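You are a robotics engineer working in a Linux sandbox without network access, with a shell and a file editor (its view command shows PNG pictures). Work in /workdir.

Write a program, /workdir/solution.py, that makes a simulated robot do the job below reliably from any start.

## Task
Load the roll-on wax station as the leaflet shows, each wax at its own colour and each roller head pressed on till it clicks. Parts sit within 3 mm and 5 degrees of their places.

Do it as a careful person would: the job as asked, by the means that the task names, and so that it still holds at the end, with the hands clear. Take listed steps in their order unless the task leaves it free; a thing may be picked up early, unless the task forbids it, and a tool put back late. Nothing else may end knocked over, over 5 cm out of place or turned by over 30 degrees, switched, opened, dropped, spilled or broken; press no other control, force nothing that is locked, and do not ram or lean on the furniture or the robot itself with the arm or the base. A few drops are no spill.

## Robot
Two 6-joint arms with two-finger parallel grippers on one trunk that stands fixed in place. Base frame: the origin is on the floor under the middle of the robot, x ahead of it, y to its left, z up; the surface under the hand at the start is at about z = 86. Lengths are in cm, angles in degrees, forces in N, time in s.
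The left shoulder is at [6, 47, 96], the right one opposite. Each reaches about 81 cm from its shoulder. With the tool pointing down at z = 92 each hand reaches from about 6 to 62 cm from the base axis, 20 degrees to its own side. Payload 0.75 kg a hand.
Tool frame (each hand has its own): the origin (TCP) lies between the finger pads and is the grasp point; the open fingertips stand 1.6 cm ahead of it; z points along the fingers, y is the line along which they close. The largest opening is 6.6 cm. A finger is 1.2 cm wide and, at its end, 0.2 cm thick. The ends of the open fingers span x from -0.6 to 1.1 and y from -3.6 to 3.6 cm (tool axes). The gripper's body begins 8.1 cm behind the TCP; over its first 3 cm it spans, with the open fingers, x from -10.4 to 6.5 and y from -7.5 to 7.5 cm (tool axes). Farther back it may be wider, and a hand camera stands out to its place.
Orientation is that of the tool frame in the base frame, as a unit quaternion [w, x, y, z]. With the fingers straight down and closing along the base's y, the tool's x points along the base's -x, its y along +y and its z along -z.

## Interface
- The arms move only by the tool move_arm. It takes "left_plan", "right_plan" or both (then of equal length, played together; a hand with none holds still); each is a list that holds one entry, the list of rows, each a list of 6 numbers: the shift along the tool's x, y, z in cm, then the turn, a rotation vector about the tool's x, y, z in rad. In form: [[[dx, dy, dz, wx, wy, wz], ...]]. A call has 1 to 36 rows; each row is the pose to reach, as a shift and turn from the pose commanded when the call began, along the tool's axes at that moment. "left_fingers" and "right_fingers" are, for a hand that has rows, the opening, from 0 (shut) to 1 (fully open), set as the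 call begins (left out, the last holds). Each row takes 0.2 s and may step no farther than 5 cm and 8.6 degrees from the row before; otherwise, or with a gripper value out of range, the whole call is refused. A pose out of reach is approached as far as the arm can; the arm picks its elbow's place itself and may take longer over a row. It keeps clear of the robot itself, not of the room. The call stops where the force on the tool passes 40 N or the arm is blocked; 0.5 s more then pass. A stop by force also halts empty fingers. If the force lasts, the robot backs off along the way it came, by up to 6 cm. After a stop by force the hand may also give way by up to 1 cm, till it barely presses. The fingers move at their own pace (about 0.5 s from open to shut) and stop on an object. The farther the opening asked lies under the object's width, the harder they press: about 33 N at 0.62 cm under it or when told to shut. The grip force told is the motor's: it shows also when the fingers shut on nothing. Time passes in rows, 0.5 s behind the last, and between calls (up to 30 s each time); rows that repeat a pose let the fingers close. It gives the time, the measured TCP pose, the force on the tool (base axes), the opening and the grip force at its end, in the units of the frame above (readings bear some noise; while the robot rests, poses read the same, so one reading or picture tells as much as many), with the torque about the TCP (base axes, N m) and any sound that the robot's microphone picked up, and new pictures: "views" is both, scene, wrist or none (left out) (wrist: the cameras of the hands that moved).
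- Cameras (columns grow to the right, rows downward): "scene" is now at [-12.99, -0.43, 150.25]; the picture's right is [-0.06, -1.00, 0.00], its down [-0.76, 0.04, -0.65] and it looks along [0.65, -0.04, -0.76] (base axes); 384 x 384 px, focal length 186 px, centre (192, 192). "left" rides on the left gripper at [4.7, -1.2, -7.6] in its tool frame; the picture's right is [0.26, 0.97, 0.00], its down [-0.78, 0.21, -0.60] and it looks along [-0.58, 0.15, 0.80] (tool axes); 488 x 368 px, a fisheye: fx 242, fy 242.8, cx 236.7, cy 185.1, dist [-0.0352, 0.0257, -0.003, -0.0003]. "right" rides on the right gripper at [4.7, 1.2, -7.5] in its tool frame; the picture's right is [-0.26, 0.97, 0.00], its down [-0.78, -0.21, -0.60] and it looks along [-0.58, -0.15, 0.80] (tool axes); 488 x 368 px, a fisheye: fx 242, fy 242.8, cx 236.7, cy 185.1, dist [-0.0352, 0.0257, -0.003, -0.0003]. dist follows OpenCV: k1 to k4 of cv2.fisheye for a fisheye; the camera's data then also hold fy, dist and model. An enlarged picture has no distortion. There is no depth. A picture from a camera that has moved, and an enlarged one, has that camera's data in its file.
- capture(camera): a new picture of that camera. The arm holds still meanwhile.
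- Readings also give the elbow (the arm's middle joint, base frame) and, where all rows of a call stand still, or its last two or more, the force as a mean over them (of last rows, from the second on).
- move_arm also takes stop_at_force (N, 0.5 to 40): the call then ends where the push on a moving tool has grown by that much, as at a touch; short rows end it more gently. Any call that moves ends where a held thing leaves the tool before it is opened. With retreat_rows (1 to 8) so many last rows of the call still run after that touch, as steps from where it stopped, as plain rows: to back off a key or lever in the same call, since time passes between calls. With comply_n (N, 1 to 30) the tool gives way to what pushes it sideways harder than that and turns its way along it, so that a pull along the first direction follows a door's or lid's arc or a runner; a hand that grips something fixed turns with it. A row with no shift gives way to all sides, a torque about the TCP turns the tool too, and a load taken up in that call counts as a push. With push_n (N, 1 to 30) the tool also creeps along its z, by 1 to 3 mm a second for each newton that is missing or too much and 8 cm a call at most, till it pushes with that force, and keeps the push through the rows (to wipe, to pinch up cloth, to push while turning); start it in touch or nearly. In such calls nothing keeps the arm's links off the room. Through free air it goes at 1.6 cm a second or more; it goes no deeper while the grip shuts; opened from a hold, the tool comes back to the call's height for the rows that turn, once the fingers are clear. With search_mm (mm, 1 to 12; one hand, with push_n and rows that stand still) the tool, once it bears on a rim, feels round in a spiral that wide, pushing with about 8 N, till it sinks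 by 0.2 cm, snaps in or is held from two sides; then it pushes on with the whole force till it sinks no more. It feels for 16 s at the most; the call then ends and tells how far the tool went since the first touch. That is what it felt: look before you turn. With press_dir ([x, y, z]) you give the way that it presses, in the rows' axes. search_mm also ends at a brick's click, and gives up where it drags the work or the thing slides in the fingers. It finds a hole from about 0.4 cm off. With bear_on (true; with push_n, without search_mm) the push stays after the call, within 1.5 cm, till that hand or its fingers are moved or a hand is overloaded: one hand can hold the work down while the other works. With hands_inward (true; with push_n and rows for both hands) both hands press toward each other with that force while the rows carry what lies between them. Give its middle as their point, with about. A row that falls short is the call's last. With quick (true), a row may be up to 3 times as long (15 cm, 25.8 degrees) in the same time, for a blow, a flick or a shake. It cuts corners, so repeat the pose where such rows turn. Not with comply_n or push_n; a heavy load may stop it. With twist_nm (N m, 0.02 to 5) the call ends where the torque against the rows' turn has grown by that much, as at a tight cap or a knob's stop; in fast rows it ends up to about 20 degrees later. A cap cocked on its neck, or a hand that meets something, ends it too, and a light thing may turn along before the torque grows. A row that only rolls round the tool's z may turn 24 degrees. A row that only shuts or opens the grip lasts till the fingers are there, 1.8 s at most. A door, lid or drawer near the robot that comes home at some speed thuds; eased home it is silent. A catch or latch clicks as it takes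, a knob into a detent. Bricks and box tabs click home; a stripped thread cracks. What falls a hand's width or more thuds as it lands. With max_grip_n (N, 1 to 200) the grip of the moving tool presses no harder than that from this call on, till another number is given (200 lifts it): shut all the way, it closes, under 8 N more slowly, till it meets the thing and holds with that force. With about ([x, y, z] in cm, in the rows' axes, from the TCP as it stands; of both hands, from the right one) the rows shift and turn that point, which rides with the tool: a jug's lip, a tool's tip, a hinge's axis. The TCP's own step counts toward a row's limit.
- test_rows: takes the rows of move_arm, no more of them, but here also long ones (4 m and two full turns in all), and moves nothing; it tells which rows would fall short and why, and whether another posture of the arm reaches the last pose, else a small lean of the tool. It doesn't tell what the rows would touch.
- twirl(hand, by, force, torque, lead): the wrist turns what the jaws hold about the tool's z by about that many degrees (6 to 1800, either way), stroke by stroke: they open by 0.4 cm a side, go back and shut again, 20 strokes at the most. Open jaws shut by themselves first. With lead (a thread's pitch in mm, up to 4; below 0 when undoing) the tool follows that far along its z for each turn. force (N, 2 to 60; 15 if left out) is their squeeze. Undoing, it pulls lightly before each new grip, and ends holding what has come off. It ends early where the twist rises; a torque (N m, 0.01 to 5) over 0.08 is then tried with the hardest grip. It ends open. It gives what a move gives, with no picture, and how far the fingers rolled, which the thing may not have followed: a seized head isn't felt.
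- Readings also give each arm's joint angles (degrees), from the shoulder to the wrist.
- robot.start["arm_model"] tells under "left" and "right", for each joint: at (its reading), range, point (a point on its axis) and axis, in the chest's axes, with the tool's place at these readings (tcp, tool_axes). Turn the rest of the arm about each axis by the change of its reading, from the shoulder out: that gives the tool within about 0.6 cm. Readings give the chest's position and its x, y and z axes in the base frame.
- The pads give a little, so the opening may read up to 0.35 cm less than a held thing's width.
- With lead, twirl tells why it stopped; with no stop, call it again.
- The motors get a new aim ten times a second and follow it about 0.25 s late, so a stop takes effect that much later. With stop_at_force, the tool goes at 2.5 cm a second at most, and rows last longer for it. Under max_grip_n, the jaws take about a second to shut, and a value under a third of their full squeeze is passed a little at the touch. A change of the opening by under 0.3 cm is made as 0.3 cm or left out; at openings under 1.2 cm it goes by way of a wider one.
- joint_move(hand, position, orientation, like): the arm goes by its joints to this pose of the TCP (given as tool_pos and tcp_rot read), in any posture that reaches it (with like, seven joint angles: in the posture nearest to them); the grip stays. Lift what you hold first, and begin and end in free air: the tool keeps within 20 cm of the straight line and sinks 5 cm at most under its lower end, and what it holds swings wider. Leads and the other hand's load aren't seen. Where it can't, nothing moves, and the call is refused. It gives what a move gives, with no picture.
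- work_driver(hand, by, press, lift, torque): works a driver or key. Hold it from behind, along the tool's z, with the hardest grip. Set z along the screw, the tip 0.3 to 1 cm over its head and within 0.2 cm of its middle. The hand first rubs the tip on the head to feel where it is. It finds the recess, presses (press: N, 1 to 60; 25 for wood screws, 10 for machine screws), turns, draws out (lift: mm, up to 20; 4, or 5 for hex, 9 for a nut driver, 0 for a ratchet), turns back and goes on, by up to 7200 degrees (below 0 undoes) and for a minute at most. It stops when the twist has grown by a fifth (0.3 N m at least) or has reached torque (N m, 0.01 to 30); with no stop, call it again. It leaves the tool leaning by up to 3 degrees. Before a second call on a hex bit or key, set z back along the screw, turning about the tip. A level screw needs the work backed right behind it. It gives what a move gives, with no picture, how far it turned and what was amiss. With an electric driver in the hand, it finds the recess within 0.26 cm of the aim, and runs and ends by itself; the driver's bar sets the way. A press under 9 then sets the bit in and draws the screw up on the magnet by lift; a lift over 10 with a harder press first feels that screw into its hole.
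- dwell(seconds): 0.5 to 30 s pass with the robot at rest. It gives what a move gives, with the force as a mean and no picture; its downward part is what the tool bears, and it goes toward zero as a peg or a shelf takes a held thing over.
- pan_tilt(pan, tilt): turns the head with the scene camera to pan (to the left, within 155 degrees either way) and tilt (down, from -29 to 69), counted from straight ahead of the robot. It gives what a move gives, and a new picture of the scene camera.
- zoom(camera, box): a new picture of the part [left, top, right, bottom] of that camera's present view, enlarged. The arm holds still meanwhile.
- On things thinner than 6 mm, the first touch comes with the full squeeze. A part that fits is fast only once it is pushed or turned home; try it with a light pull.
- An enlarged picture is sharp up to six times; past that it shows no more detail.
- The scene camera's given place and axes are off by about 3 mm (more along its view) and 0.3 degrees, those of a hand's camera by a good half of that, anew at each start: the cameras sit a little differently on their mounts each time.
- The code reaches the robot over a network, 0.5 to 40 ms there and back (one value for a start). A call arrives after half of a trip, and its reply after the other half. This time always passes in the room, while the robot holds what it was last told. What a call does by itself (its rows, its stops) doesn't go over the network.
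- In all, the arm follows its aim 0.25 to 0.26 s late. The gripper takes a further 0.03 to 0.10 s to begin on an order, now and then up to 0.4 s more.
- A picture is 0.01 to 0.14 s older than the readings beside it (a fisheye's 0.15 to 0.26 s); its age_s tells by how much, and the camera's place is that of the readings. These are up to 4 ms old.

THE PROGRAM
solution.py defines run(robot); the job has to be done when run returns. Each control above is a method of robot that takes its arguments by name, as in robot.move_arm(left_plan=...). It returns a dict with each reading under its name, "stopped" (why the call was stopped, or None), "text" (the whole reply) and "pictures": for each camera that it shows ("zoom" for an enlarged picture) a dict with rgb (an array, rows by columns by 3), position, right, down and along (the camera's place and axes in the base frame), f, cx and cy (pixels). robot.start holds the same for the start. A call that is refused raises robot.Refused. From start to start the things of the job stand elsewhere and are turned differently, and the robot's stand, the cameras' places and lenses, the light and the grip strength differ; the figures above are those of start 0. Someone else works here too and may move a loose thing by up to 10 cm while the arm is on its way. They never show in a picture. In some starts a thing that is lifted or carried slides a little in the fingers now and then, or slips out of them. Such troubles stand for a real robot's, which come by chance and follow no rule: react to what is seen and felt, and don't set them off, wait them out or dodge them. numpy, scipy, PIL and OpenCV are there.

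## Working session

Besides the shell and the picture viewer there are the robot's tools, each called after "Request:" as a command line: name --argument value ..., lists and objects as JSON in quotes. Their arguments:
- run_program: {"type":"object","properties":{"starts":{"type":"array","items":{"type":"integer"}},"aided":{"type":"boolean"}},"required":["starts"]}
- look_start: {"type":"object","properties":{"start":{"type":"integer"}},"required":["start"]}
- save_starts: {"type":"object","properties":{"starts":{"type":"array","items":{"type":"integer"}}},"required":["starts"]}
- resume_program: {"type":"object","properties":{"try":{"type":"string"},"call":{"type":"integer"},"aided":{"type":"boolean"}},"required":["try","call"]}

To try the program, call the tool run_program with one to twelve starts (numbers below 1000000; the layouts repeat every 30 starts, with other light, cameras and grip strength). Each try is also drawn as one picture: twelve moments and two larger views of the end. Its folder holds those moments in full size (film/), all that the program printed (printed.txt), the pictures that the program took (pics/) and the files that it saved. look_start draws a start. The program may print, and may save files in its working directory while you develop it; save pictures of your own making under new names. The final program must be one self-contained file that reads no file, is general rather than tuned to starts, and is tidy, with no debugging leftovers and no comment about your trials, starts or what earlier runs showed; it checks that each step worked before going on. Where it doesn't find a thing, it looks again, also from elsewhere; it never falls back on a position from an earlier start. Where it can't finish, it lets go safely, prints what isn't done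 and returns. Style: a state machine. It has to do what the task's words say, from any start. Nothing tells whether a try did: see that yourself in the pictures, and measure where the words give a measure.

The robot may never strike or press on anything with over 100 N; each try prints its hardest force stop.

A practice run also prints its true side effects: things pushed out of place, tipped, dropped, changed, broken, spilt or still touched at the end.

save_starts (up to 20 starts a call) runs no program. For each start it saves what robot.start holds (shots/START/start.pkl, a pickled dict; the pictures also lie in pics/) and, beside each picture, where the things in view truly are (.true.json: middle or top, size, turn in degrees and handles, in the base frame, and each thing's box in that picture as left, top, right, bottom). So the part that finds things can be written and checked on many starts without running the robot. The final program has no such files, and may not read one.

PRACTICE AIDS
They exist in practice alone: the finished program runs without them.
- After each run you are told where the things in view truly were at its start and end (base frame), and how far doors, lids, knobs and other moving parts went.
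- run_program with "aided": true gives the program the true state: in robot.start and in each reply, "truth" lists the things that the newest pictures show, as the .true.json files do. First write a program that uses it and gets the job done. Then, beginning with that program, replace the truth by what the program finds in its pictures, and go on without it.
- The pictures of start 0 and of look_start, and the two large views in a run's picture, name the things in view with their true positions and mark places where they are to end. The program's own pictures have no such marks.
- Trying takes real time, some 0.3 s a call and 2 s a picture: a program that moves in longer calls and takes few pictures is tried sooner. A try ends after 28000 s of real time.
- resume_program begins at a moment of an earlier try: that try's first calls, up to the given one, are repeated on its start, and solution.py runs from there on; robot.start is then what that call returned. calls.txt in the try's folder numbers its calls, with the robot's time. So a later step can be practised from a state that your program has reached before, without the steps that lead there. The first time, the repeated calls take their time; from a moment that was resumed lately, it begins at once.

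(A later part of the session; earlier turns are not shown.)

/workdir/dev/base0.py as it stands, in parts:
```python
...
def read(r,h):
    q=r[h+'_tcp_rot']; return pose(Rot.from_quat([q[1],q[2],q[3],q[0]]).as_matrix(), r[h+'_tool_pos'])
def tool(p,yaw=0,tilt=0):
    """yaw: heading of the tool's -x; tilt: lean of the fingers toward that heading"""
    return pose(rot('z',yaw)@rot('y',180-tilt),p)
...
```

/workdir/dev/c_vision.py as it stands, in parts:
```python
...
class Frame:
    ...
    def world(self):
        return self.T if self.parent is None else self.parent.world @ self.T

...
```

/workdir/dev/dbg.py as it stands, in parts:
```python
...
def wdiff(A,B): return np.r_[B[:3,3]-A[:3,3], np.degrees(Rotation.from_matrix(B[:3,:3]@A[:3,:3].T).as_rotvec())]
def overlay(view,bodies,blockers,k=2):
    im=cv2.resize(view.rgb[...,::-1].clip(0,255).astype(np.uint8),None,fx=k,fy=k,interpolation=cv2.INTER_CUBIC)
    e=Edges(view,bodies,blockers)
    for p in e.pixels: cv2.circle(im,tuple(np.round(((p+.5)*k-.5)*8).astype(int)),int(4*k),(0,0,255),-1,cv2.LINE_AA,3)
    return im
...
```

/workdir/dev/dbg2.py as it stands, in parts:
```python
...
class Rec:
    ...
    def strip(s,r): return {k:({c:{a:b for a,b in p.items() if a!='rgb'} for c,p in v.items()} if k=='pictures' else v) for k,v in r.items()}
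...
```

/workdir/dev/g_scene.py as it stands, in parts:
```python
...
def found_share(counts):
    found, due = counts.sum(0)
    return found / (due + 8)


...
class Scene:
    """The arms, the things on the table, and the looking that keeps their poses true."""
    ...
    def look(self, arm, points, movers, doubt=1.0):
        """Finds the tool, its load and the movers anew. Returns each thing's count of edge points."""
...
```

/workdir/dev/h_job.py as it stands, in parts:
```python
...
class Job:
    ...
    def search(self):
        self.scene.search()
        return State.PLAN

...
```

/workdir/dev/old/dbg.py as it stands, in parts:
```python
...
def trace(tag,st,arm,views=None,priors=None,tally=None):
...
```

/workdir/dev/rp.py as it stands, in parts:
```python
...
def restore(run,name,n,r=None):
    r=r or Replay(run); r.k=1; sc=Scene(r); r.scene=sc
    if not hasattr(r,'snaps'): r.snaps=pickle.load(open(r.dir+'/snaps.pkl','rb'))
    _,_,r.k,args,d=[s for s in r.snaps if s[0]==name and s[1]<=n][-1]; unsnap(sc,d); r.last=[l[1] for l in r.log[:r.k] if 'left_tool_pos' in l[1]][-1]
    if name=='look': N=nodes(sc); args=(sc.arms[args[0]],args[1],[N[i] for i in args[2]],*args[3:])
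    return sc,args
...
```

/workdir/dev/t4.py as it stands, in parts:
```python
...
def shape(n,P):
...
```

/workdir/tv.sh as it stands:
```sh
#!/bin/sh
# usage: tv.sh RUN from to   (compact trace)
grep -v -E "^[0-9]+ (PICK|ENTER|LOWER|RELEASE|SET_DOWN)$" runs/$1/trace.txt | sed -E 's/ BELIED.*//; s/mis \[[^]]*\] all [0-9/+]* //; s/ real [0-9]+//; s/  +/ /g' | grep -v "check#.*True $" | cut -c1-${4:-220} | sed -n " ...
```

```bash
cd /workdir; n=$(./tv.sh 025_start155 1 9999 | grep -n "held thing left" | head -1 | cut -d: -f1); ./tv.sh 025_start155 $((n-6)) 9999 210 | grep -v "^[0-9]* *steer" | head -130
```

```text
222 go [.05 -.09 -2.02 -.21 -.01 .27] F [2.1 -.3 -.4] w 3.63
225 look#24 l | heater [-.05 -.05 0][-0 -.2 -.1] 160/160+145/149 | tool [-.04 -.01 -0][.1 0 .2] 53/93+44/96
225 MOVE heater [38.55 -24.43 91.3] right to [25.73 -8.63 86.4] tilt 10 w 3.7 cost 9.2 call 124
244 look#27 r | heater [-.01 -.04 -.02][-.1 -0 .2] 183/184+175/176 | tool [.04 .05 .08][-.1 0 -.1] 50/95+95/95
252 REPLY 135 stopped in row 8 (right hand): the held thing left the tool; the commanded pose is now the measured one {}
252 TROUBLE Trouble('the right arm stopped: stopped in row 8 (right hand): the held thing left the tool; the commanded pose is now the measured one')
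252 RECOVER
252 LOST heater [38.44 -24.45 99.94]
261 SEARCH
263 FOUND heater [38.41 -24.48 91.3] up [0 -.01 1]
263 find#29 ('refill', 'heater') missing []
263 MOVE heater [38.41 -24.48 91.3] right to [25.73 -8.63 86.4] tilt 10 w 3.7 cost 9.2 call 145
279 look#31 r | heater [-.03 .02 -.02][.2 .1 -.4] 183/184+172/177 | tool [0 -.03 -.01][-0 -0 -.1] 41/95+96/96
291 look#33 r | tool [-0 -.02 .02][-.2 -.1 -.1] 17/61+47/55 | hold [.03 -.01 .01][0 -.2 .1] 150/166+130/132
295 look#34 r | tool [-0 .06 -.04][.3 -0 .2] 14/62+44/50 | hold [-.01 -0 .01][-.1 0 -0] 154/167+124/126
298 go [.03 .15 .44 .14 -.03 .05] F [.9 .5 3.6] w 3.63
302 go [.06 .02 0 .22 .06 -.28] F [1.6 3.5 .6] w 3.63
306 look#35 r | heater [-.01 -.04 -.02][-.2 -0 -.1] 183/184+169/174 | tool [-.02 -.05 0][-.3 .1 -.1] 41/95+74/87
306 MOVE heater [25.81 -8.63 91.28] left final [36.58 28.34 87.4] tilt 30 w 3.7 cost 2.9 call 176
322 look#38 l | heater [.02 -0 .01][-.1 -.1 .2] 165/165+170/170 | tool [0 0 0][.2 .1 -0] 50/93+17/17
343 check#39 True hheat:11/101
343 look#40 l | dock [.01 .01 -.01][-.2 .1 -.1] 60/63+263/285 | tool [.08 -.15 -.14][.9 -.4 -.9] 15/44+28/44 | hold [-0 .02 -.13][.5 .2 .3] 158/167+88/117
349 look#41 l | dock [-0 -.02 .01][-.2 .1 0] 56/59+249/289 | tool [-.11 -.19 .13][.1 .5 .4] 13/44+0/0 | hold [.01 -0 .01][0 .2 .1] 130/140+69/69
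355 go [.06 -.04 -.3 -.12 -.09 .14] F [1.5 -1.2 3.7] w 3.63
357 go [.04 -.06 -1.56 -.17 -.05 -.25] F [.6 -1.1 4.9] w 3.63
360 go [.05 .09 -1.98 .16 -.12 -.16] F [1 -3.8 .4] w 3.63
364 look#42 l | heater [-.06 -.03 .02][.4 -.1 -.2] 140/143+104/107 | tool [-.03 -0 -.02][-0 .1 .2] 48/93+0/0
364 MOVE azulene refill [32.3 -14.5 92] right to [25.73 -8.63 86.4] tilt 20 w 2.2 cost 5.2 call 217
382 look#45 r | refill [.02 -.01 .01][-.1 -0 -.6] 139/151+182/188 | tool [.07 -.01 .04][0 -.2 0] 52/95+72/96
392 look#47 r | tool [-.08 .02 -.02][.1 .1 -.1] 40/93+74/82 | hold [.11 -.03 .02][.3 -.1 .4] 124/169+131/150
397 go [-.05 .11 .26 .25 .14 .44] F [-.1 .4 3.3] w 2.13
399 go [.14 -.03 .06 -.08 .02 -.64] F [-3 -5.3 -2] w 2.13
402 look#48 r | refill [-.15 .05 0][-.1 -.1 .2] 138/151+168/175 | tool [.01 -.06 .01][-.2 -.2 0] 56/95+81/81
402 MOVE azulene refill [25.84 -8.67 92] left final [31.57 13.12 88.99] tilt 30 w 2.2 cost 0.9 call 247
418 look#51 l | refill [.03 .01 .03][-.1 -.2 -.2] 119/135+169/170 | tool [-.01 -0 -0][.1 -.1 .1] 50/95+7/7
429 look#53 l | dock [0 -.01 .01][-.2 .1 .2] 52/52+224/261 | heater [.06 .02 0][-.1 -0 -0] 42/51+151/159 | tool [-.05 -.11 -.04][-.1 -.1 0] 4/53+0/27 | hold [-0 .01 -.04][.4 .1 -.1] 129/169+153/162
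432 look#54 l | dock [-0 -.01 .01][-.2 .2 0] 59/59+225/270 | heater [.06 .01 0][-.2 -.1 -.1] 65/76+139/144 | tool [-.01 -.01 -.01][0 -.1 -0] 8/53+0/28 | hold [-0 .01 .02][0 0 -.1] 124/170+148/162
439 go [.02 .02 -.46 .08 -.13 .13] F [7.2 -5 3.3] w 2.13
441 go [.13 -0 -4.04 -.2 -.38 .03] F [1.6 -.9 4.2] w 2.13
442 go [.15 -.05 -6.98 -.12 -.46 .14] F [.7 -1 5] w 2.13
444 go [.14 -.07 -7.76 -.18 -.37 .15] F [1.2 -.7 3.9] w 2.13
448 go [.02 -.1 -8.18 -.37 .11 .28] F [-.2 .7 -2.2] w 2.13
451 look#55 l | refill [-.09 .12 .02][.7 .1 .2] 67/75+34/52 | tool [.04 .01 .02][.1 -.1 -.1] 48/95+35/96
451 MOVE rose refill [32.89 -2.9 92] left final [34.07 20.72 89.01] tilt 30 w 2.2 cost 1.0 call 287
456 look#58 l | refill [.04 .01 .03][-.1 -.2 .5] 127/129+184/185 | tool [.06 .05 .09][.1 -.1 -0] 45/94+53/62
469 look#60 l | dock [.02 -.03 .07][-0 .3 .2] 129/129+240/273 | heater [.01 -.04 -.02][.1 -.1 -.1] 56/60+158/159 | tool [-.06 .02 -.02][0 .1 -.1] 14/58+3/31 | hold [.04 .01 -.02][.5 -.2 -.2] 143/172+156/164
472 look#61 l | dock [-.02 .01 .06][-0 .3 0] 133/134+270/308 | heater [.01 -.04 -.03][.1 -.1 -.4] 60/69+128/130 | tool [.02 .02 .01][-.1 0 -.1] 13/58+0/34 | hold [-.02 -0 .01][.3 -.1 .9] 137/172+153/164
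477 go [-.01 .04 -.47 .05 .02 -.09] F [7.9 -4.2 4.1] w 2.13
479 go [-.01 .04 -4.18 .08 -.1 -.18] F [1.8 -.3 3.9] w 2.13
480 go [-.05 .07 -7.14 .02 -.11 -.2] F [1.5 -.3 4.1] w 2.13
482 go [-.03 .09 -7.74 .02 -.2 .1] F [1.6 -1.1 3.8] w 2.13
484 go [-.07 -.07 -8.17 -.36 .28 .15] F [3.6 -1.7 -2.9] w 2.13
487 look#62 l | refill [-.01 .05 .05][.1 -.2 .7] 72/75+39/54 | tool [-.02 -0 0][0 0 .1] 50/94+40/96
487 MOVE honey refill [32.08 -24.31 92] right to [32.93 -3.63 86.4] tilt 20 w 2.2 cost 5.7 call 321
507 look#65 r | refill [.03 -.02 0][-.1 -.1 .1] 149/151+186/189 | tool [.04 .01 .07][-0 -.2 -.1] 54/95+74/96
517 check#66 True hrefi:93/155
517 look#67 r | tool [.05 -.03 -.03][-.1 -.2 -0] 45/85+86/86 | hold [.01 -.04 .34][-.2 -.2 1.3] 128/174+155/156
522 go [.11 -.01 .4 .14 -.17 -.22] F [.1 -.3 3.8] w 2.13
525 go [-.12 .08 .02 .15 .22 .24] F [-6.2 -8.3 -2.8] w 2.13
528 look#68 r | refill [-.24 .19 .02][0 0 1.4] 147/151+175/176 | tool [-.01 -.06 .02][-.2 .2 -0] 57/95+94/95
528 MOVE honey refill [32.76 -3.63 92.02] left final [36.49 28.32 89.1] tilt 30 w 2.2 cost 0.9 call 350
543 look#71 l | refill [.02 .01 .03][-.2 -.1 .3] 135/137+182/182 | tool [-.01 .03 .03][0 -.1 -.1] 52/94+40/45
564 look#73 l | dock [-.02 .03 .01][-.1 .2 -.2] 53/54+153/180 | heater [-.04 -.03 0][.2 -.2 -.4] 61/61+147/151 | tool [-.17 -.12 .09][-.2 .7 .6] 13/53+40/50 | hold [.01 .01 .03][-.6 .1 .2] 117/122+127/130
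567 look#74 l | dock [-.01 -0 .02][-.1 .2 -0] 59/62+172/204 | heater [-.04 -.03 -.03][0 -.4 -.6] 78/84+114/128 | tool [-.02 -.06 .01][-0 .1 .1] 7/53+27/42 | hold [-.02 .01 .03][-0 .1 -.1] 118/122+118/121
570 go [-.05 -.11 -.45 -.41 .09 -.41] F [9.1 -11.1 2.6] w 2.13
572 go [-.06 -.11 -4.03 -.65 -.04 -.09] F [1.4 -1.1 3.9] w 2.13
573 go [.03 -.14 -7.05 -.31 -.03 -.18] F [-.6 -1.4 2.9] w 2.13
574 go [-0 -.07 -7.95 -.28 -.07 -.13] F [1.1 -2.8 3.3] w 2.13
577 go [.06 .02 -8.15 .34 -.15 -.54] F [0 .5 -2.1] w 2.13
580 look#75 l | refill [.12 .1 .12][.4 -.5 .2] 87/90+28/38 | tool [-.03 .08 -.01][-.2 .2 -.5] 47/94+1/1
580 MOVE azulene head [26.92 -1.24 87.49] left to [27.53 -3.63 86.4] tilt 30 w 5.0 cost 15.3 call 384
604 check#77 True arefi:24/35
604 look#78 l | head [-.03 .01 .01][0 -.5 .1] 131/139+88/103 | tool [-.03 -.09 .01][-0 -.1 .2] 50/91+65/95
607 look#79 l | head [0 .01 0][-.1 -.3 .1] 127/139+67/70 | tool [-.05 -.02 -.01][-.1 .1 .3] 47/92+69/89
620 look#81 l | tool [-.25 -.32 -.58][-0 -.1 0] 25/70+0/0 | hold [-.02 .03 .07][0 -.3 .1] 95/114+0/0
624 go [-.26 .04 .6 .05 14.88 .04] F [-.7 -3.5 5] w 4.92
627 go [-.23 -.01 .6 -.26 14.88 .13] F [-.2 -5.3 0] w 4.92
631 look#82 l | head [.1 .18 0][0 -.1 2.6] 127/150+0/0 | tool [-.18 -.13 .14][-.3 .2 -.2] 49/87+0/0
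631 MOVE azulene head [27.36 -3.54 87.8] left final [31.55 13.12 99.34] tilt 20 w 2.2 cost 1.6 call 416
641 look#85 l | head [-.34 -.3 .02][-0 -0 0] 110/143+56/65 | tool [-.01 -.13 -0][-.8 -.1 .3] 47/95+0/0
652 check#86 True ahead:81/116
652 look#87 l | dock [.01 -.02 .02][-.1 .3 .1] 87/95+183/219 | refill [-.03 .01 .05][.1 -0 -.4] 36/41+43/62 | tool [-0 .04 .03][0 -.3 -.1] 17/65+22/37 | hold [.05 .02 -.04][-.4 .2 -.4] 79/100+69/77
655 look#88 l | dock [-.04 .01 .01][-.1 .4 .1] 73/74+198/244 | refill [-.03 .01 -.09][-.1 -.3 -.5] 30/36+25/44 | tool [-.01 -.03 .01][-.1 -0 .3] 16/66+26/38 | hold [-0 -.03 .02][.2 .3 .3] 84/100+62/76
662 go [.2 -.04 -.07 -.5 -.39 .13] F [4.1 -3.1 10.7] w 2.13
665 PRESS
669 REPLY 449 None {'heard': 'snap'}
677 go [.04 -.03 -.74 -.23 -.33 .23] F [2.8 -3.7 -1.2] w 2.13
681 look#89 l | head [.04 -.05 .15][.3 0 .9] 105/142+75/108 | tool [.03 .04 .01][.1 -0 -.1] 48/95+47/94
681 check#90 True ahead:84/159
681 MOVE rose head [26 -24.18 87.73] right to [27.53 -3.63 86.4] tilt 20 w 2.2 cost 6.3 call 467
701 check#91 True ahead:99/179
701 look#92 r | head [.05 -0 .05][-.1 0 .8] 113/147+102/125 | tool [-.09 .07 .07][.4 .2 -.3] 59/95+90/96
712 check#93 True ahead:98/180
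712 look#94 r | tool [-.03 -.06 .02][.1 -0 .2] 49/77+49/62 | hold [0 -0 .01][.2 -.3 -.2] 82/112+61/72
717 go [.03 -.01 .31 -.21 -.46 .03] F [-.4 .4 4.2] w 2.13
720 go [.11 .01 -.02 .28 .24 -.45] F [-1.1 -3.8 -1.1] w 2.13
724 look#95 r | head [-.07 .01 .01][0 -0 -.4] 122/145+81/91 | tool [-.01 -.03 0][-.2 .1 -.2] 56/95+57/57
724 check#96 True ahead:97/180
724 MOVE rose head [27.65 -3.65 87.81] left final [34.12 20.61 99.32] tilt 20 w 2.2 cost 1.6 call 497
741 look#98 l | head [.02 .04 .04][-.1 -0 -.3] 120/146+66/85 | tool [-.02 -.16 -.01][-1.1 .1 .2] 48/95+0/0
754 check#99 True ahead:99/180
754 look#100 l | dock [.03 0 .01][-.2 .2 -.2] 155/166+159/186 | refill [-.01 .03 .04][-.2 -.1 .8] 48/51+47/62 | tool [.07 .13 .06][.2 -.2 0] 30/69+18/31 | hold [.04 .01 .11][-.1 .2 -.4] 81/114+77/82
758 look#101 l | dock [.01 -.01 .02][-.2 .1 -0] 136/138+186/224 | refill [-.01 .03 .04][-.2 -.1 .5] 35/36+26/44 | tool [-.04 -.04 .02][-.1 -0 .2] 20/69+28/34 | hold [.03 -.01 -.01][-.1 .1 -.4] 82/114+73/82
765 go [.16 -.01 -.15 -.32 -.37 .18] F [9.1 -3.3 7.6] w 2.13
768 PRESS
774 REPLY 535 None {'heard': 'snap'}
776 go [-.01 .03 -.8 .03 .26 -.16] F [-.9 1.2 -4.2] w 2.13
780 look#102 l | head [.05 .01 .07][0 -.2 -.7] 108/145+73/116 | tool [0 .03 -.02][0 0 .1] 57/95+63/96
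780 check#103 True rhead:72/118 ahead:100/178
780 MOVE honey head [26.6 -17.14 87.47] right to [27.53 -3.63 86.4] tilt -29 w 5.0 cost 9.8 call 544
797 check#104 True hheat:89/128 rhead:90/137 ahead:97/178
797 look#105 r | head [.01 .03 0][-.2 .3 0] 116/144+136/141 | tool [.18 .01 0][-.2 -.6 -.8] 52/90+96/96
810 check#106 True hheat:84/128 rhead:89/137 ahead:102/178
810 look#107 r | tool [-.07 .18 -.06][.1 .2 .3] 30/74+0/0 | hold [.03 0 .06][-.1 -.3 -0] 77/125+0/0
814 go [-.23 -.02 .55 .24 14.76 -.13] F [-.7 .4 5.1] w 4.92
818 go [-.21 .03 .42 .34 14.9 -.07] F [.9 .9 1.6] w 4.92
821 look#108 r | head [.08 .38 0][-.1 0 .2] 140/142+0/0 | tool [.04 .11 .13][.1 .3 -.3] 49/91+0/0
821 check#109 True hheat:85/128 rhead:89/137 ahead:97/178
821 MOVE honey head [27.19 -3.51 87.8] left final [36.58 28.37 99.35] tilt 20 w 2.2 cost 1.7 call 574
840 look#111 l | head [-.32 .01 .02][-0 -.2 .5] 146/170+104/115 | tool [-.08 .03 .05][.2 .6 -.2] 48/95+0/0
858 check#112 True hhead:26/66 rhead:92/137 ahead:97/178
858 look#113 l | dock [-.01 -.06 0][-.3 0 -.5] 84/96+74/86 | refill [.01 .02 .04][-.1 -.1 -.1] 37/41+59/62 | tool [-.11 -.12 .16][-.2 .5 .3] 22/67+44/66 | hold [-.09 0 .23][.6 .1 -.4] 101/130+64/71
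862 look#114 l | dock [-0 0 .02][-.2 0 .1] 80/85+126/140 | refill [.01 .03 .03][-.2 0 -.2] 29/36+39/44 | tool [-.02 .02 -.12][.2 .4 -.2] 26/70+44/60 | hold [.02 .01 .04][-0 -1.5 0] 89/130+59/70
866 go [.13 .03 -.1 .11 -.26 .02] F [2.9 -3.9 12.8] w 2.11
866 PRESS
872 REPLY 606 None {'heard': 'snap'}
875 go [.02 -.03 -.74 -.08 -.52 -.15] F [.4 -.4 1.1] w 2.13
878 look#115 l | head [.03 -.01 .15][1 1.2 -.4] 127/165+76/132 | tool [-.05 .01 .05][0 -.1 .2] 52/95+55/72
878 check#116 True hheat:87/128 hhead:72/117 rhead:87/137 ahead:103/178
878 MOVE cover [26.2 -34.03 87.54] right final [31.45 13.07 99.72] tilt 40 w 2.8 cost 2.9 call 617
```

```bash
cd /workdir; for r in 151 159; do grep -E "MOVE|TROUBLE|LOST|FOUND" runs/025_start$r/trace.txt | grep -B1 -A4 "TROUBLE" | cut -c1-150; echo; done; cat mo.py
```

```text
202 MOVE heater [46.14 -13.18 91.3] right to [31.26 20.08 86] tilt 50 w 3.7 cost 15.1 call 129 real 572
227 TROUBLE Trouble('the right arm stopped: stopped in row 6 (right hand): the held thing left the tool; the commanded pose is now the measured one')
228   LOST heater [46.35 -13.24 96.16]
241   FOUND heater [46.34 -13.51 91.33] up [0 -.01 1]
241 MOVE heater [46.34 -13.51 91.33] right to [31.26 17.58 86] tilt 50 w 3.7 cost 14.1 call 150 real 637
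296 MOVE heater [31.4 17.7 90.89] left final [45.3 35.7 87.43] tilt 20 w 3.7 cost 0.2 call 193 real 723
350 MOVE azulene refill [39.88 -5.43 92] right to [38.46 -2.42 86.4] tilt 20 w 2.2 cost 6.5 call 228 real 815
372 TROUBLE Trouble('the right arm stopped: stopped in row 7 (right hand): the held thing left the tool; the commanded pose is now the measured one')
373   LOST azulene refill [39.5 -5.38 97.06]
383   FOUND azulene refill [39.11 -5.64 92] up [.01 -0 1]
383 MOVE azulene refill [39.11 -5.64 92] right to [38.46 -2.42 86.4] tilt 20 w 2.2 cost 6.4 call 248 real 865
421 MOVE azulene refill [38.43 -2.32 92.02] left final [42.35 19.99 88.97] tilt 30 w 2.2 cost 1.3 call 280 real 920
--
763   LOST honey head [33.92 -2.88 87.85]
763 TROUBLE Trouble('missed the honey head')
794   FOUND honey head [40.85 -7.18 87.84] up [0 -0 1]
794 MOVE honey head [40.85 -7.18 87.84] left final [45.26 35.76 99.38] tilt 30 w 2.2 cost 3.6 call 573 real 1525
850 MOVE cover [39.95 -19.98 87.64] right to [34.86 -2.42 86.4] tilt 20 w 2.8 cost 5.0 call 615 real 1625
892 MOVE cover [35.05 -2.28 87.72] left final [42.3 19.98 99.68] tilt 30 w 2.8 cost 3.4 call 645 real 1684

276 MOVE heater [40.81 -18.77 91.3] right to [40.56 -5.62 86.4] tilt 30 w 3.7 cost 12.5 call 166 real 661
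302 TROUBLE Trouble('the right arm stopped: stopped in row 6 (right hand): the held thing left the tool; the commanded pose is now the measured one')
303   LOST heater [40.86 -18.54 95.94]
314   FOUND heater [40.64 -19.1 91.28] up [0 -.01 1]
314 MOVE heater [40.64 -19.1 91.28] right to [40.56 -3.12 86.4] tilt 10 w 3.7 cost 13.5 call 187 real 717
359 MOVE heater [40.63 -3.25 91.32] left final [38.39 33.06 87.44] tilt 30 w 3.7 cost 5.4 call 225 real 798

import cv2,numpy as np,sys
# mo.py cols RUN:n,n RUN:n ...
cols=int(sys.argv[1]); ims=[]
for a in sys.argv[2:]:
    run,ns=a.split(':')
    for n in ns.split(','):
        i=cv2.imread(f'runs/{run}/look{int(n):03d}.jpg'); cv2.putText(i,f'{run} {n}',(4,16),0,.55,(255,0,0),2); ims.append(i)
W=min(1900//cols,max(i.shape[1] for i in ims))
ims=[cv2.resize(i,None,fx=min(1,W/i.shape[1]),fy=min(1,W/i.shape[1]),interpolation=cv2.INTER_AREA) for i in ims]
rows=[]
for k in range(0,len(ims),cols):
    r=ims[k:k+cols]; h=max(i.shape[0] for i in r)
    r=np.hstack([np.pad(i,((0,h-i.shape[0]),(0,max(0,W-i.shape[1])),(0,0)))[:,:W] for i in r]); rows.append(np.pad(r,((0,0),(0,W*cols-r.shape[1]),(0,0))))
cv2.imwrite('v/a.png',np.vstack(rows))
```

```bash
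cd /workdir; n=$(./tv.sh 025_start155 1 9999 | grep -n "MOVE cover" | head -1 | cut -d: -f1); ./tv.sh 025_start155 $n 9999 200 | grep -v "^[0-9]* *steer" | grep -v "check#.*True" | head -110
```

```text
878 MOVE cover [26.2 -34.03 87.54] right final [31.45 13.07 99.72] tilt 40 w 2.8 cost 2.9 call 617
894 look#118 r | cover [.21 -1.16 1.26][-90 .1 .5] 146/180+46/59
894 TROUBLE Trouble('the cover lies otherwise than it seemed')
894 RECOVER
906 MOVE cover [26.17 -33.74 87.74] right to [27.53 -3.63 86.4] tilt -30 w 5.6 cost 8.7 call 631
914 look#121 r | cover [0 .04 2.6][179.9 -.5 -0] 128/166+91/182
929 look#123 r | tool [.1 .13 .03][.3 .3 -.3] 49/95+0/0 | hold [-.28 -.01 .07][-0 -1.1 0] 71/99+0/0
933 go [-.33 -.03 .59 -.02 14.9 .08] F [.4 1.2 4.3] w 5.53
937 go [-.28 .08 .27 .22 14.64 .06] F [1.7 1.7 2.8] w 5.53
940 look#124 r | cover [-.12 -1.45 1.19][-90.8 .4 -.3] 172/182+0/0
940 MOVE cover [27.48 -3.55 87.83] right to [27.53 -3.63 86.4] tilt -29 w 5.6 cost 8.7 call 660
952 look#127 r | cover [-.23 .03 -.04][-0 -0 -0] 157/166+147/182 | tool [.44 .09 -.24][-.7 -2.1 -.5] 51/91+73/94
955 look#128 r | cover [-.02 .03 -.03][-.1 -.4 -.2] 155/166+145/182 | tool [-.09 -.01 .06][.2 -.2 .5] 48/87+67/94
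966 look#130 r | tool [.05 .06 .01][.2 .2 -.1] 52/95+0/0 | hold [.21 -0 0][-.6 -.6 -.2] 62/99+0/0
970 go [-.41 .06 .7 .03 15.01 -.01] F [0 1.7 4.9] w 5.53
974 go [-.25 .07 .39 .44 14.75 -.07] F [.2 -.3 .1] w 5.53
977 look#131 r | cover [-.03 -.12 .01][-.2 0 -.5] 125/129+0/0 | tool [-0 -.05 .04][-.1 -.1 -.2] 47/85+0/0
977 MOVE cover [27.74 -3.59 87.71] left final [31.45 13.07 99.72] tilt 20 w 2.8 cost 0.1 call 691
996 look#134 l | cover [-.32 .02 .01][-0 -.2 .1] 116/116+83/89 | tool [-.06 -.04 -.01][.1 .3 .2] 47/94+0/0
1007 look#136 l | dock [-.02 .01 .04][-.1 .3 .5] 87/104+160/197 | refill [-.04 -.02 .03][.1 -.1 .4] 7/17+14/16 | tool [-.02 -.01 .03][.1 -.1 .1] 34/95+48/76 | hold [-.05 .02 -.04][-.5 .4 -.2] 82/86+66
1010 look#137 l | dock [-.02 -0 .03][-.1 .3 .1] 71/72+180/219 | refill [-.03 0 .02][.2 -.2 .3] 7/29+13/16 | tool [.01 .01 -.01][-0 0 .1] 35/95+51/75 | hold [-.01 .01 .02][-.1 -.1 0] 83/86+64/82
1020 REPLY 717 stopped in row 5 (left hand): the force on the tool passed its limit at 40 N (the readings are from after the stop); the commanded pose is now the measured one {}
1020 TROUBLE Trouble('the left arm stopped: stopped in row 5 (left hand): the force on the tool passed its limit at 40 N (the readings are from after the stop); the commanded pose is now the measured 
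1020 RECOVER
1042 look#140 l | tool [-0 -.06 -1.17][.3 2.5 .1] 36/95+0/0 | hold [-.01 -0 .22][.3 .5 -0] 84/85+9/17
1047 go [.09 -.23 1 -.75 -.04 -.01] F [-.4 .4 12.1] w 2.74
1047 go [.02 -.17 1 -.57 .27 -.18] F [-2.4 6.1 -.8] w 2.72
1050 look#141 l | cover [-.09 -.08 .01][1.3 2.8 .2] 129/160+25/31
1050 MOVE cover [27.48 -4 87.69] right to [26.4 -5.48 87.8] tilt 49 w 5.6 cost 15.5 call 741
1084 look#144 r | cover [.05 .56 .02][.3 -.2 -3.1] 117/129+0/0
1084 TROUBLE Trouble('the cover lies otherwise than it seemed')
1084 RECOVER
1098 MOVE cover [27.97 -3.65 87.72] left final [31.57 13.01 99.79] tilt 20 w 2.8 cost 0.1 call 758
1108 look#147 l | cover [-.08 .4 .01][-.1 -0 2] 110/113+54/58 | tool [-.21 .05 .47][-1.5 -2.4 -1.7] 45/95+0/0
1120 look#149 l | dock [-.01 -.01 .04][-.2 .4 .1] 90/106+150/178 | refill [-.05 -.04 .02][.2 -.1 .2] 4/16+14/16 | tool [.03 .02 .02][0 -.2 -0] 31/95+58/74 | hold [-.07 .02 -.06][-1 .9 -.1] 82/85+69/82
1124 look#150 l | dock [-.01 0 .02][-.2 .3 0] 71/72+177/214 | refill [-.04 -.02 .02][.3 -.2 .3] 11/28+15/16 | tool [-.06 -.02 -.02][0 0 .2] 38/95+59/75 | hold [-.01 .01 .01][-.4 -.1 -.1] 82/85+68/82
1134 REPLY 782 stopped in row 4 (left hand): the force on the tool passed its limit at 40 N (the readings are from after the stop); the commanded pose is now the measured one {}
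1134 TROUBLE Trouble('the left arm stopped: stopped in row 4 (left hand): the force on the tool passed its limit at 40 N (the readings are from after the stop); the commanded pose is now the measured 
1134 RECOVER
1156 look#153 l | tool [-.04 -.08 -.92][-0 1.8 .4] 37/95+0/0 | hold [-.1 .01 .12][.7 -.2 -.1] 85/85+9/16
1160 go [.2 -.37 1 -1.03 -.4 .13] F [1.9 -2.7 14.2] w 2.74
1161 go [.21 -.41 1 -1.26 -.27 .16] F [-2 3.7 -.2] w 2.74
1164 look#154 l | cover [.07 -1.32 1.18][-89.8 .9 -.5] 120/180+19/69
1164 LOST cover [27.45 -3.72 87.82]
1164 check#155 False ccove:26/66
1164 SEARCH
1178 find#156 ('refill', 'heater') missing []
1183 down#157 right [-.3 -.6 .5 1.4 -1.8 -3.2] 725/1131
1195 down#158 left [1.1 -.5 .4 -1.3 .3 -.2] 925/1251
1195 FOUND cover [27.9 -4.2 87.65] up [0 0 1]
1195 find#159 ('heater', 'refill', 'head', 'cover') missing []
1195 MOVE cover [27.9 -4.2 87.65] left final [31.63 12.98 99.79] tilt 20 w 2.8 cost 0.1 call 818
1206 LOST cover [27.9 -4.2 87.65]
1206 check#160 False ccove:3/69
1206 TROUBLE Trouble('something has been moved')
1206 RECOVER
1223 SEARCH
1224 find#162 ('refill', 'heater') missing []
1229 down#163 right [-.2 -.7 .6 1.2 -1.9 -2.9] 587/948
1241 down#164 left [1 -.5 .4 -1.2 .3 -.2] 897/1211
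1241 find#165 ('heater', 'refill', 'head', 'cover') missing ['cover']
1260 down#166 right [.5 -1.8 1.6 .7 -2.4 -2.4] 214/236
1271 down#167 left [1.2 -.2 .1 -1.6 .5 -.3] 279/417
1271 find#168 ('heater', 'refill', 'head', 'cover') missing ['cover']
1271 SEARCH
1295 find#169 ('refill', 'heater') missing []
1303 down#170 right [.6 -.5 .3 .8 -1.5 -1.8] 302/333
1314 down#171 left [1.5 -.7 .3 -1.3 .5 .2] 987/1249
1314 find#172 ('heater', 'refill', 'head', 'cover') missing ['cover']
1354 down#173 right [.2 -1.3 .7 1 -1.6 -2.7] 345/370
1363 down#174 left [1.2 0 -.5 -1.2 .9 -.5] 915/1245
1363 find#175 ('heater', 'refill', 'head', 'cover') missing ['cover']
1363 MOVE cover [32.41 -34.18 87.58] right final [31.63 12.98 99.79] tilt 40 w 2.8 cost 2.6 call 875
1408 look#177 r | cover [.02 -.05 -.07][-.3 -.2 .7] 88/116+113/130 | tool [.23 -.01 .19][.6 -.4 -.5] 51/95+84/96
1425 look#179 r | dock [.05 -.08 .04][-.2 .1 -.2] 210/214+138/166 | refill [-.08 -.05 -.02][.4 -.1 .3] 8/16+15/16 | tool [.04 -.09 .05][-.4 -.1 .1] 59/93+0/0 | hold [.01 -0 .05][.1 -.6 -.5] 80/80+48/5
1429 look#180 r | dock [-.02 -.01 .03][-.2 .1 -0] 181/192+194/232 | refill [-.05 -.04 .04][.3 -.3 -.3] 8/16+7/8 | tool [-.04 .06 -0][0 .1 0] 66/93+0/0 | hold [.03 .01 -.03][-.1 -.6 -.3] 67/80+42/43
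1436 go [-.01 .09 -.49 .31 .02 .01] F [11.8 22.5 4.5] w 2.74
1437 go [.01 .07 -.97 .28 -.08 -.21] F [8.8 19.5 3.3] w 2.74
1448 go [.03 .07 -.88 .16 -.16 -.14] F [6.6 13.5 2.1] w 2.74
1452 look#181 r | cover [-.09 .19 .26][-.6 1 -1.6] 54/116+63/70 | tool [-.04 -.03 -.06][-0 .1 -.1] 60/95+22/23
1452 MOVE cover [38.66 -34.32 87.6] right to [27.53 -3.63 86.4] tilt 20 w 2.8 cost 5.3 call 925
1468 look#184 r | cover [.06 .04 -.01][-.1 0 .7] 111/115+107/128 | tool [.08 .11 .12][.7 .5 -1.2] 55/95+89/96
1480 look#186 r | tool [.01 .01 .1][-.2 -.5 0] 61/93+69/69 | hold [.03 -.01 -.08][.1 .5 -0] 80/82+67/67
1484 go [-.06 .11 .27 .01 .05 .16] F [.4 .2 4.9] w 2.72
1487 go [.03 .1 -.06 .16 -.07 -.2] F [-4.2 -7.8 .6] w 2.72
1491 look#187 r | cover [-0 .06 -.02][0 0 -0] 110/115+70/82 | tool [.01 -.01 .01][-.1 .4 -.1] 49/95+67/67
1491 MOVE cover [27.53 -3.49 87.68] left final [34 20.61 99.83] tilt 20 w 2.8 cost 0.1 call 954
1512 look#190 l | cover [-.01 .02 -0][-.1 -.2 -.2] 116/116+85/90 | tool [.01 .02 .29][-.5 .1 .2] 47/95+0/0
1524 look#192 l | dock [-.03 .04 -.02][-.3 .2 -.1] 174/195+137/159 | refill [-.01 .05 .12][-.2 0 -.2] 15/16+15/15 | tool [.07 .03 .05][.1 -0 .2] 16/95+57/87 | hold [0 .02 -.15][-.4 1 0] 80/85+72/84
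1528 look#193 l | dock [.01 -.01 -.01][-.2 .1 -0] 150/158+178/198 | refill [.01 .05 .06][-.1 -.1 -.1] 24/29+15/15 | tool [-.02 .01 .03][-0 -0 -.1] 23/95+50/92 | hold [-.01 -.02 -.01][.1 -.2 .1] 77/83+
1532 go [.05 .02 -.28 .17 -.11 .01] F [1 .5 5.1] w 2.72
1534 go [.06 -.04 -.75 .09 -.03 -.07] F [-2.6 .6 1.7] w 2.72
1537 go [-.05 -.01 -1.05 -.11 .24 -.09] F [-6.4 2.5 -5] w 2.72
1541 look#194 l | cover [-.06 .02 .04][-.1 .1 .2] 108/116+123/127 | tool [0 -.01 -.01][.1 0 .1] 50/94+52/96
1541 SEARCH
1557 find#196 ('refill', 'heater') missing []
1565 down#197 right [-0 .2 -.7 1.2 -.7 -2.6] 107/108
1575 down#198 left [1.8 -.6 0 -1.6 .8 .6] 918/1289
1575 find#199 ('heater', 'refill', 'head', 'cover') missing ['cover']
1615 down#200 right [-0 .2 -.7 1.2 -.7 -2.6] 98/98
1624 down#201 left [1.4 -.3 -.1 -1.6 .6 .2] 941/1436
1624 find#202 ('heater', 'refill', 'head', 'cover') missing ['cover']
1624 FINISH
```

```bash
cd /workdir; grep -E "#11[78] |#12[01] " runs/025_start155/trace.txt | cut -c1-330; python3 mo.py 2 025_start155:118,121,124,127
```

```text
894   check#117 True hheat:83/128 hhead:91/142 rhead:90/137 ahead:102/178
894   look#118 r mis [1.2 .2 -1 1.2 .1 -3] all 308/450+79/93 | cover [.21 -1.16 1.26][-90 .1 .5] 146/180+46/59
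914   check#120 True hheat:84/128 hhead:94/142 rhead:90/137 ahead:103/178 ccove:114/182
914   look#121 r mis [.1 -.4 .6 1.4 -1.9 -1.7] all 331/469+421/567 | cover [0 .04 2.6][179.9 -.5 -0] 128/166+91/182
```

View /workdir/v/a.png

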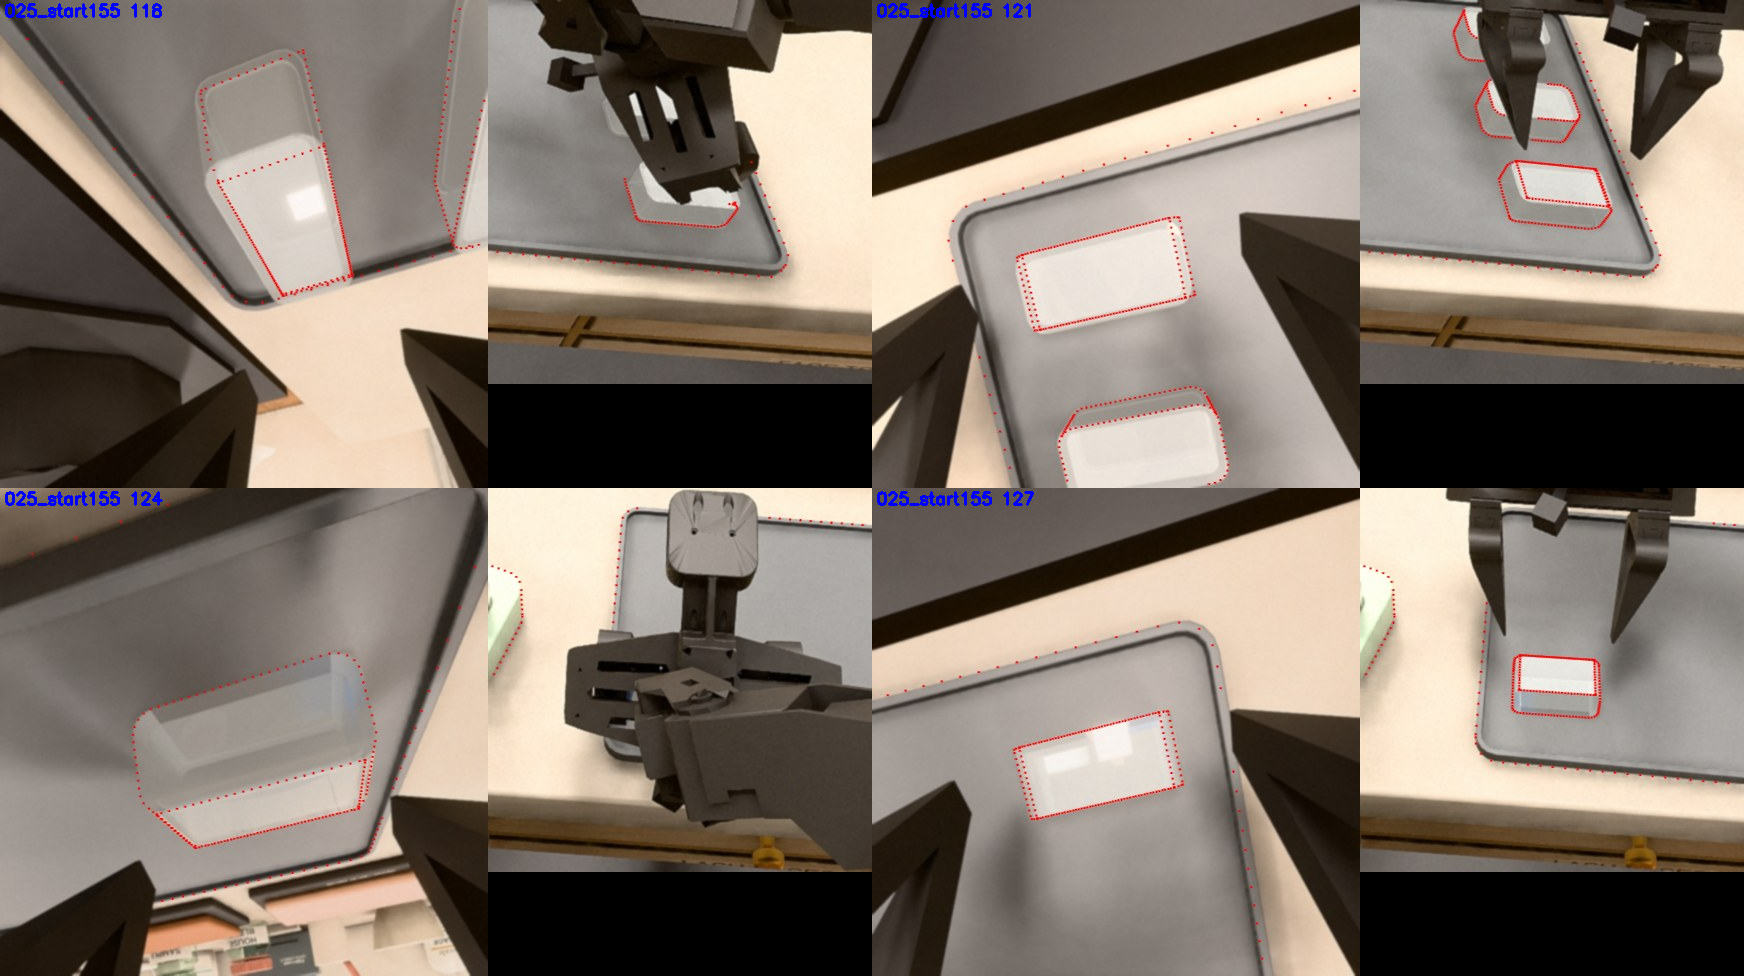

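```bash
cd /workdir; cat > dev/y8.py <<'E'
import sys; sys.path.insert(0,'/workdir'); sys.path.insert(0,'/workdir/dev')
exec(open('/workdir/dev/rp.py').read())
run,n=sys.argv[1],int(sys.argv[2])
Scene.tell_stance=lambda s,v,c,counts:counts
sc,args=restore(run,'look',n)
keep={}
_z=Scene.zoom
def z(s,*a,**k):
    v=_z(s,*a,**k); keep.setdefault('v',[]).append(v); return v
Scene.zoom=z
arm,pts,mov=args[:3]; T0=arm.tool.T.copy(); P0=mov[0].world.copy()
ims0=None
t=sc.look(*args)
print(t[mov[0]],found_share(t[mov[0]]),'tool',wdiff(T0,arm.tool.T),'part',wdiff(P0,mov[0].world),mov[0].middle, 'tray',t[sc.tray])
ims=[overlay(v,sc.things,sc.things,2) for v in keep['v']]; h=max(i.shape[0] for i in ims)
cv2.imwrite('/workdir/v/a.png',np.hstack([np.pad(i,((0,h-i.shape[0]),(0,0),(0,0))) for i in ims]))
E
OMP_NUM_THREADS=1 python3 dev/y8.py 025_start155 118; grep -h -E "cover \[[^]]*\]\[-?(8[5-9]|9[0-5]|17[0-9]|180)" runs/0{18,19,20,24,25}_*/trace.txt -c | paste -sd' '
```

```text
[[99 137]
 [31 65]] 0.6190476190476191 tool [-.28 .54 .39 -.78 .8 .68] part [-.17 .09 -.01 .16 .12 1.35] [26.03 -33.95 87.53] tray [[20 27]
 [33 34]]
0 0 0 1 0 0 0 1 0 0 0 0 0 0 0 0 0 0 0 1 0 0 0 0 1 0 0 0 0 0 0 0 0 0 0 0 0 0 0 0 0 0 0 0 0 0 0 0 0 0 0 0 0 0 0 4 0 0 0 0
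```

View /workdir/v/a.png

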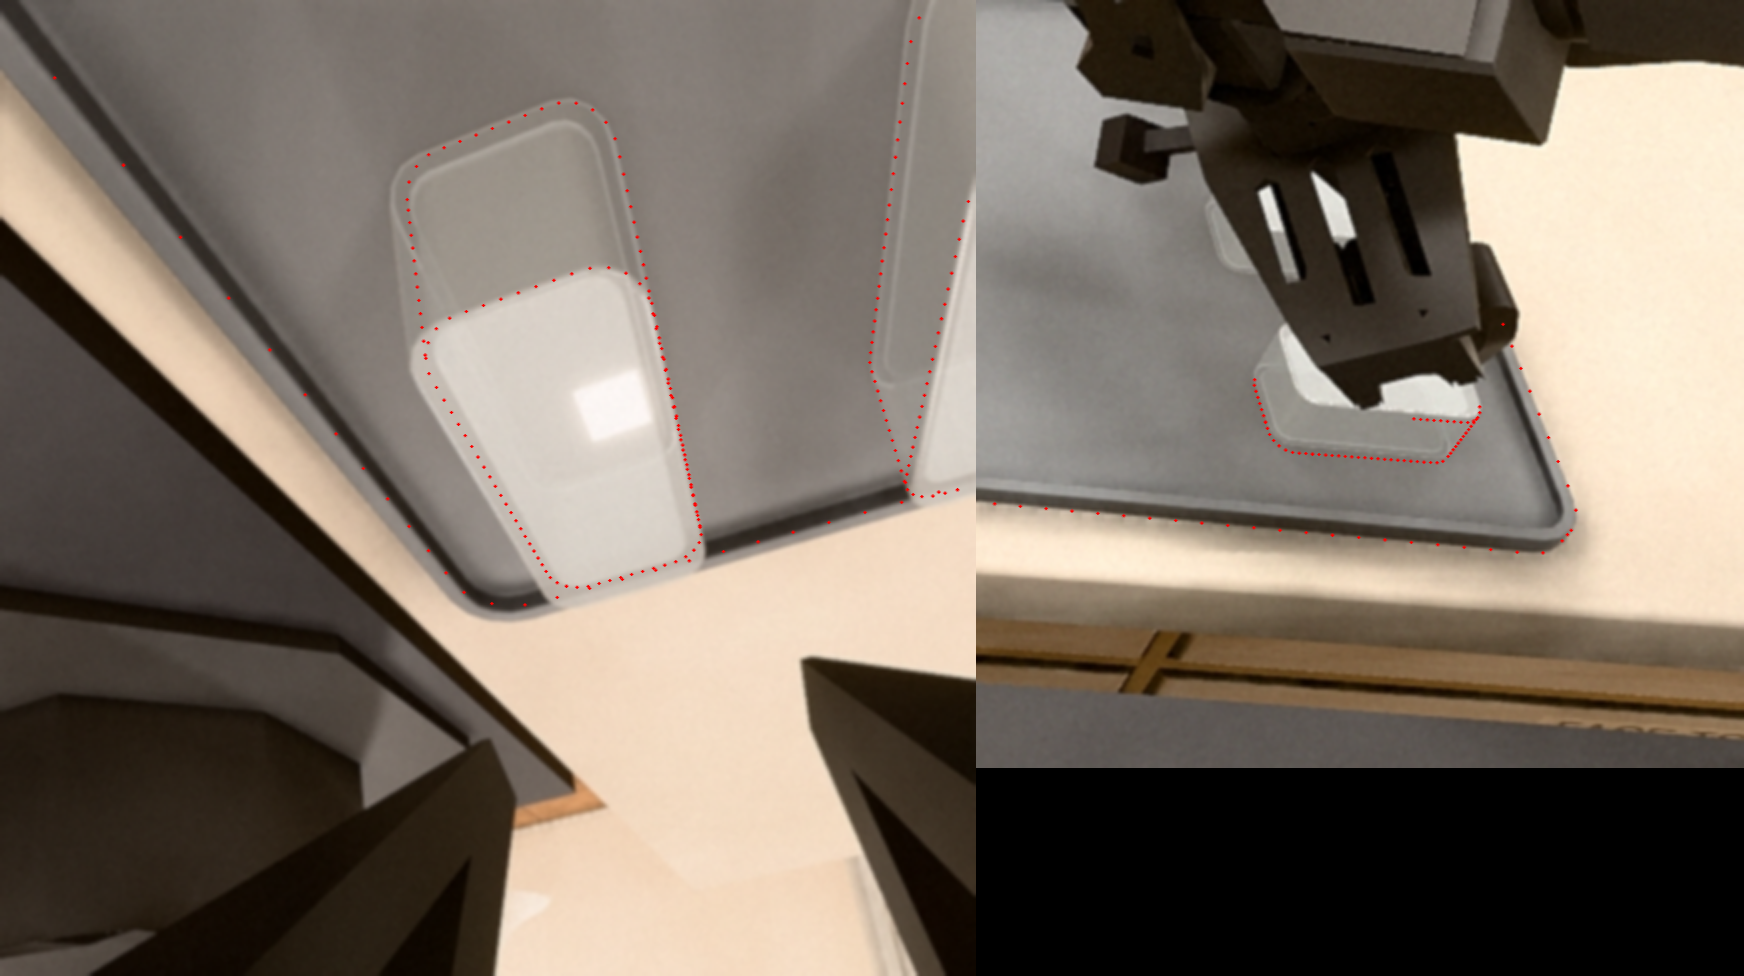

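```bash
cd /workdir; cat > dev/ls.py <<'E'
import re,glob,collections,numpy as np,pickle
R=collections.defaultdict(list)
for f in sorted(glob.glob('runs/0{}_*/trace.txt'.format('2[045]'))+glob.glob('runs/019_*/trace.txt')):
    state=None
    for l in open(f):
        m=re.match(r'\d+ ([A-Z_]+)$',l.strip())
        if m: state=m[1]; k=0
        m=re.search(r'look#(\d+) ([lr]) mis .*? all (\d+)/(\d+)\+(\d+)/(\d+) \| (\w+) \[([^]]*)\]\[([^]]*)\] (\d+)/(\d+)\+(\d+)/(\d+)',l)
        if m and state=='PICK':
            g=m.groups(); a=list(map(int,g[2:6])); p=list(map(int,g[9:13]))
            R[g[6]].append((round(p[0]/(p[1]+1),2),round(a[0]/(a[1]+1),2),round((p[0]+p[2])/(p[1]+p[3]+8),2),f.split('/')[1],int(g[0]),g[1],k)); k+=1
for kind,v in R.items():
    print(kind,len(v),'hand share pct',np.percentile([x[0] for x in v],[0,2,5,10,25,50]),'all',np.percentile([x[1] for x in v],[0,2,5,10,25,50]))
    for x in sorted(v)[:7]: print('   ',*x)
pickle.dump(dict(R),open('dev/picklooks.pkl','wb'))
E
python3 dev/ls.py
cat > dev/y9.py <<'E'
import sys; sys.path.insert(0,'/workdir'); sys.path.insert(0,'/workdir/dev')
exec(open('/workdir/dev/rp.py').read())
run,n=sys.argv[1],int(sys.argv[2])
Scene.tell_stance=lambda s,v,c,counts:counts
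for d in(1,1.5,2,3):
    sc,args=restore(run,'look',n)
    arm,pts,mov=args[:3]; T0=arm.tool.T.copy(); P0=mov[0].world.copy()
    t=sc.look(arm,pts,mov,d)
    print(d,t[mov[0]].ravel(),sum(t.values()).ravel(),'tool',wdiff(T0,arm.tool.T),'part',wdiff(P0,mov[0].world))
E
OMP_NUM_THREADS=1 python3 dev/y9.py 025_start155 118
```

```text
heater 289 hand share pct [0.43   0.9076 0.93   0.95   0.97   0.99  ] all [0.45 0.66 0.71 0.73 0.75 0.78]
    0.43 0.45 0.57 019_start75 30 r 1
    0.62 0.53 0.84 020_start100 36 r 0
    0.72 0.52 0.83 019_start75 29 r 0
    0.74 0.61 0.87 024_start93 27 l 0
    0.88 0.79 0.9 025_start150 7 r 1
    0.9 0.83 0.9 019_start60 7 r 1
    0.91 0.72 0.93 019_start74 21 l 1
refill 209 hand share pct [0.61   0.6632 0.71   0.76   0.8    0.84  ] all [0.6    0.6616 0.68   0.7    0.72   0.75  ]
    0.61 0.7 0.66 019_start49 56 l 0
    0.62 0.67 0.81 020_start97 53 l 0
    0.63 0.71 0.67 020_start49 42 l 0
    0.64 0.74 0.72 025_start157 60 l 0
    0.66 0.66 0.79 024_start133 35 l 1
    0.68 0.71 0.71 025_start139 42 l 0
    0.69 0.73 0.8 025_start150 56 l 0
head 263 hand share pct [0.42   0.6948 0.72   0.73   0.795  0.85  ] all [0.52 0.59 0.62 0.65 0.68 0.71]
    0.42 0.52 0.57 024_start133 70 l 0
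    0.54 0.58 0.64 019_start60 131 l 1
    0.58 0.58 0.69 019_start60 130 l 0
    0.64 0.59 0.74 020_start100 85 r 0
    0.69 0.69 0.8 024_start126 89 r 1
    0.69 0.71 0.74 019_start62 81 l 0
    0.71 0.59 0.74 019_start73 80 l 0
cover 262 hand share pct [0.58   0.77   0.8115 0.881  0.96   0.98  ] all [0.52   0.6066 0.65   0.67   0.7    0.73  ]
    0.58 0.59 0.7 019_start79 91 l 0
    0.61 0.52 0.65 024_start125 121 l 0
    0.72 0.63 0.73 019_start69 141 r 0
    0.75 0.73 0.79 025_start155 177 r 0
    0.77 0.6 0.83 024_start134 115 l 0
    0.77 0.65 0.8 025_start158 93 l 0
    0.77 0.68 0.81 020_start98 104 l 0
1 [99 137 31 65] [261 407 64 99] tool [-.28 .54 .39 -.78 .8 .68] part [-.17 .09 -.01 .16 .12 1.35]
1.5 [67 137 46 63] [231 406 79 97] tool [-.23 .47 .36 -.89 1.18 .8] part [-.1 .03 -.02 .05 .08 3.65]
2 [69 137 46 63] [232 406 79 97] tool [-.22 .48 .36 -.95 1.24 .82] part [-.1 .03 -.02 .04 .09 3.63]
3 [68 137 60 67] [224 407 93 101] tool [-.11 .46 .37 -1.1 1.84 .63] part [-.01 .01 -0 .21 .13 .64]
```

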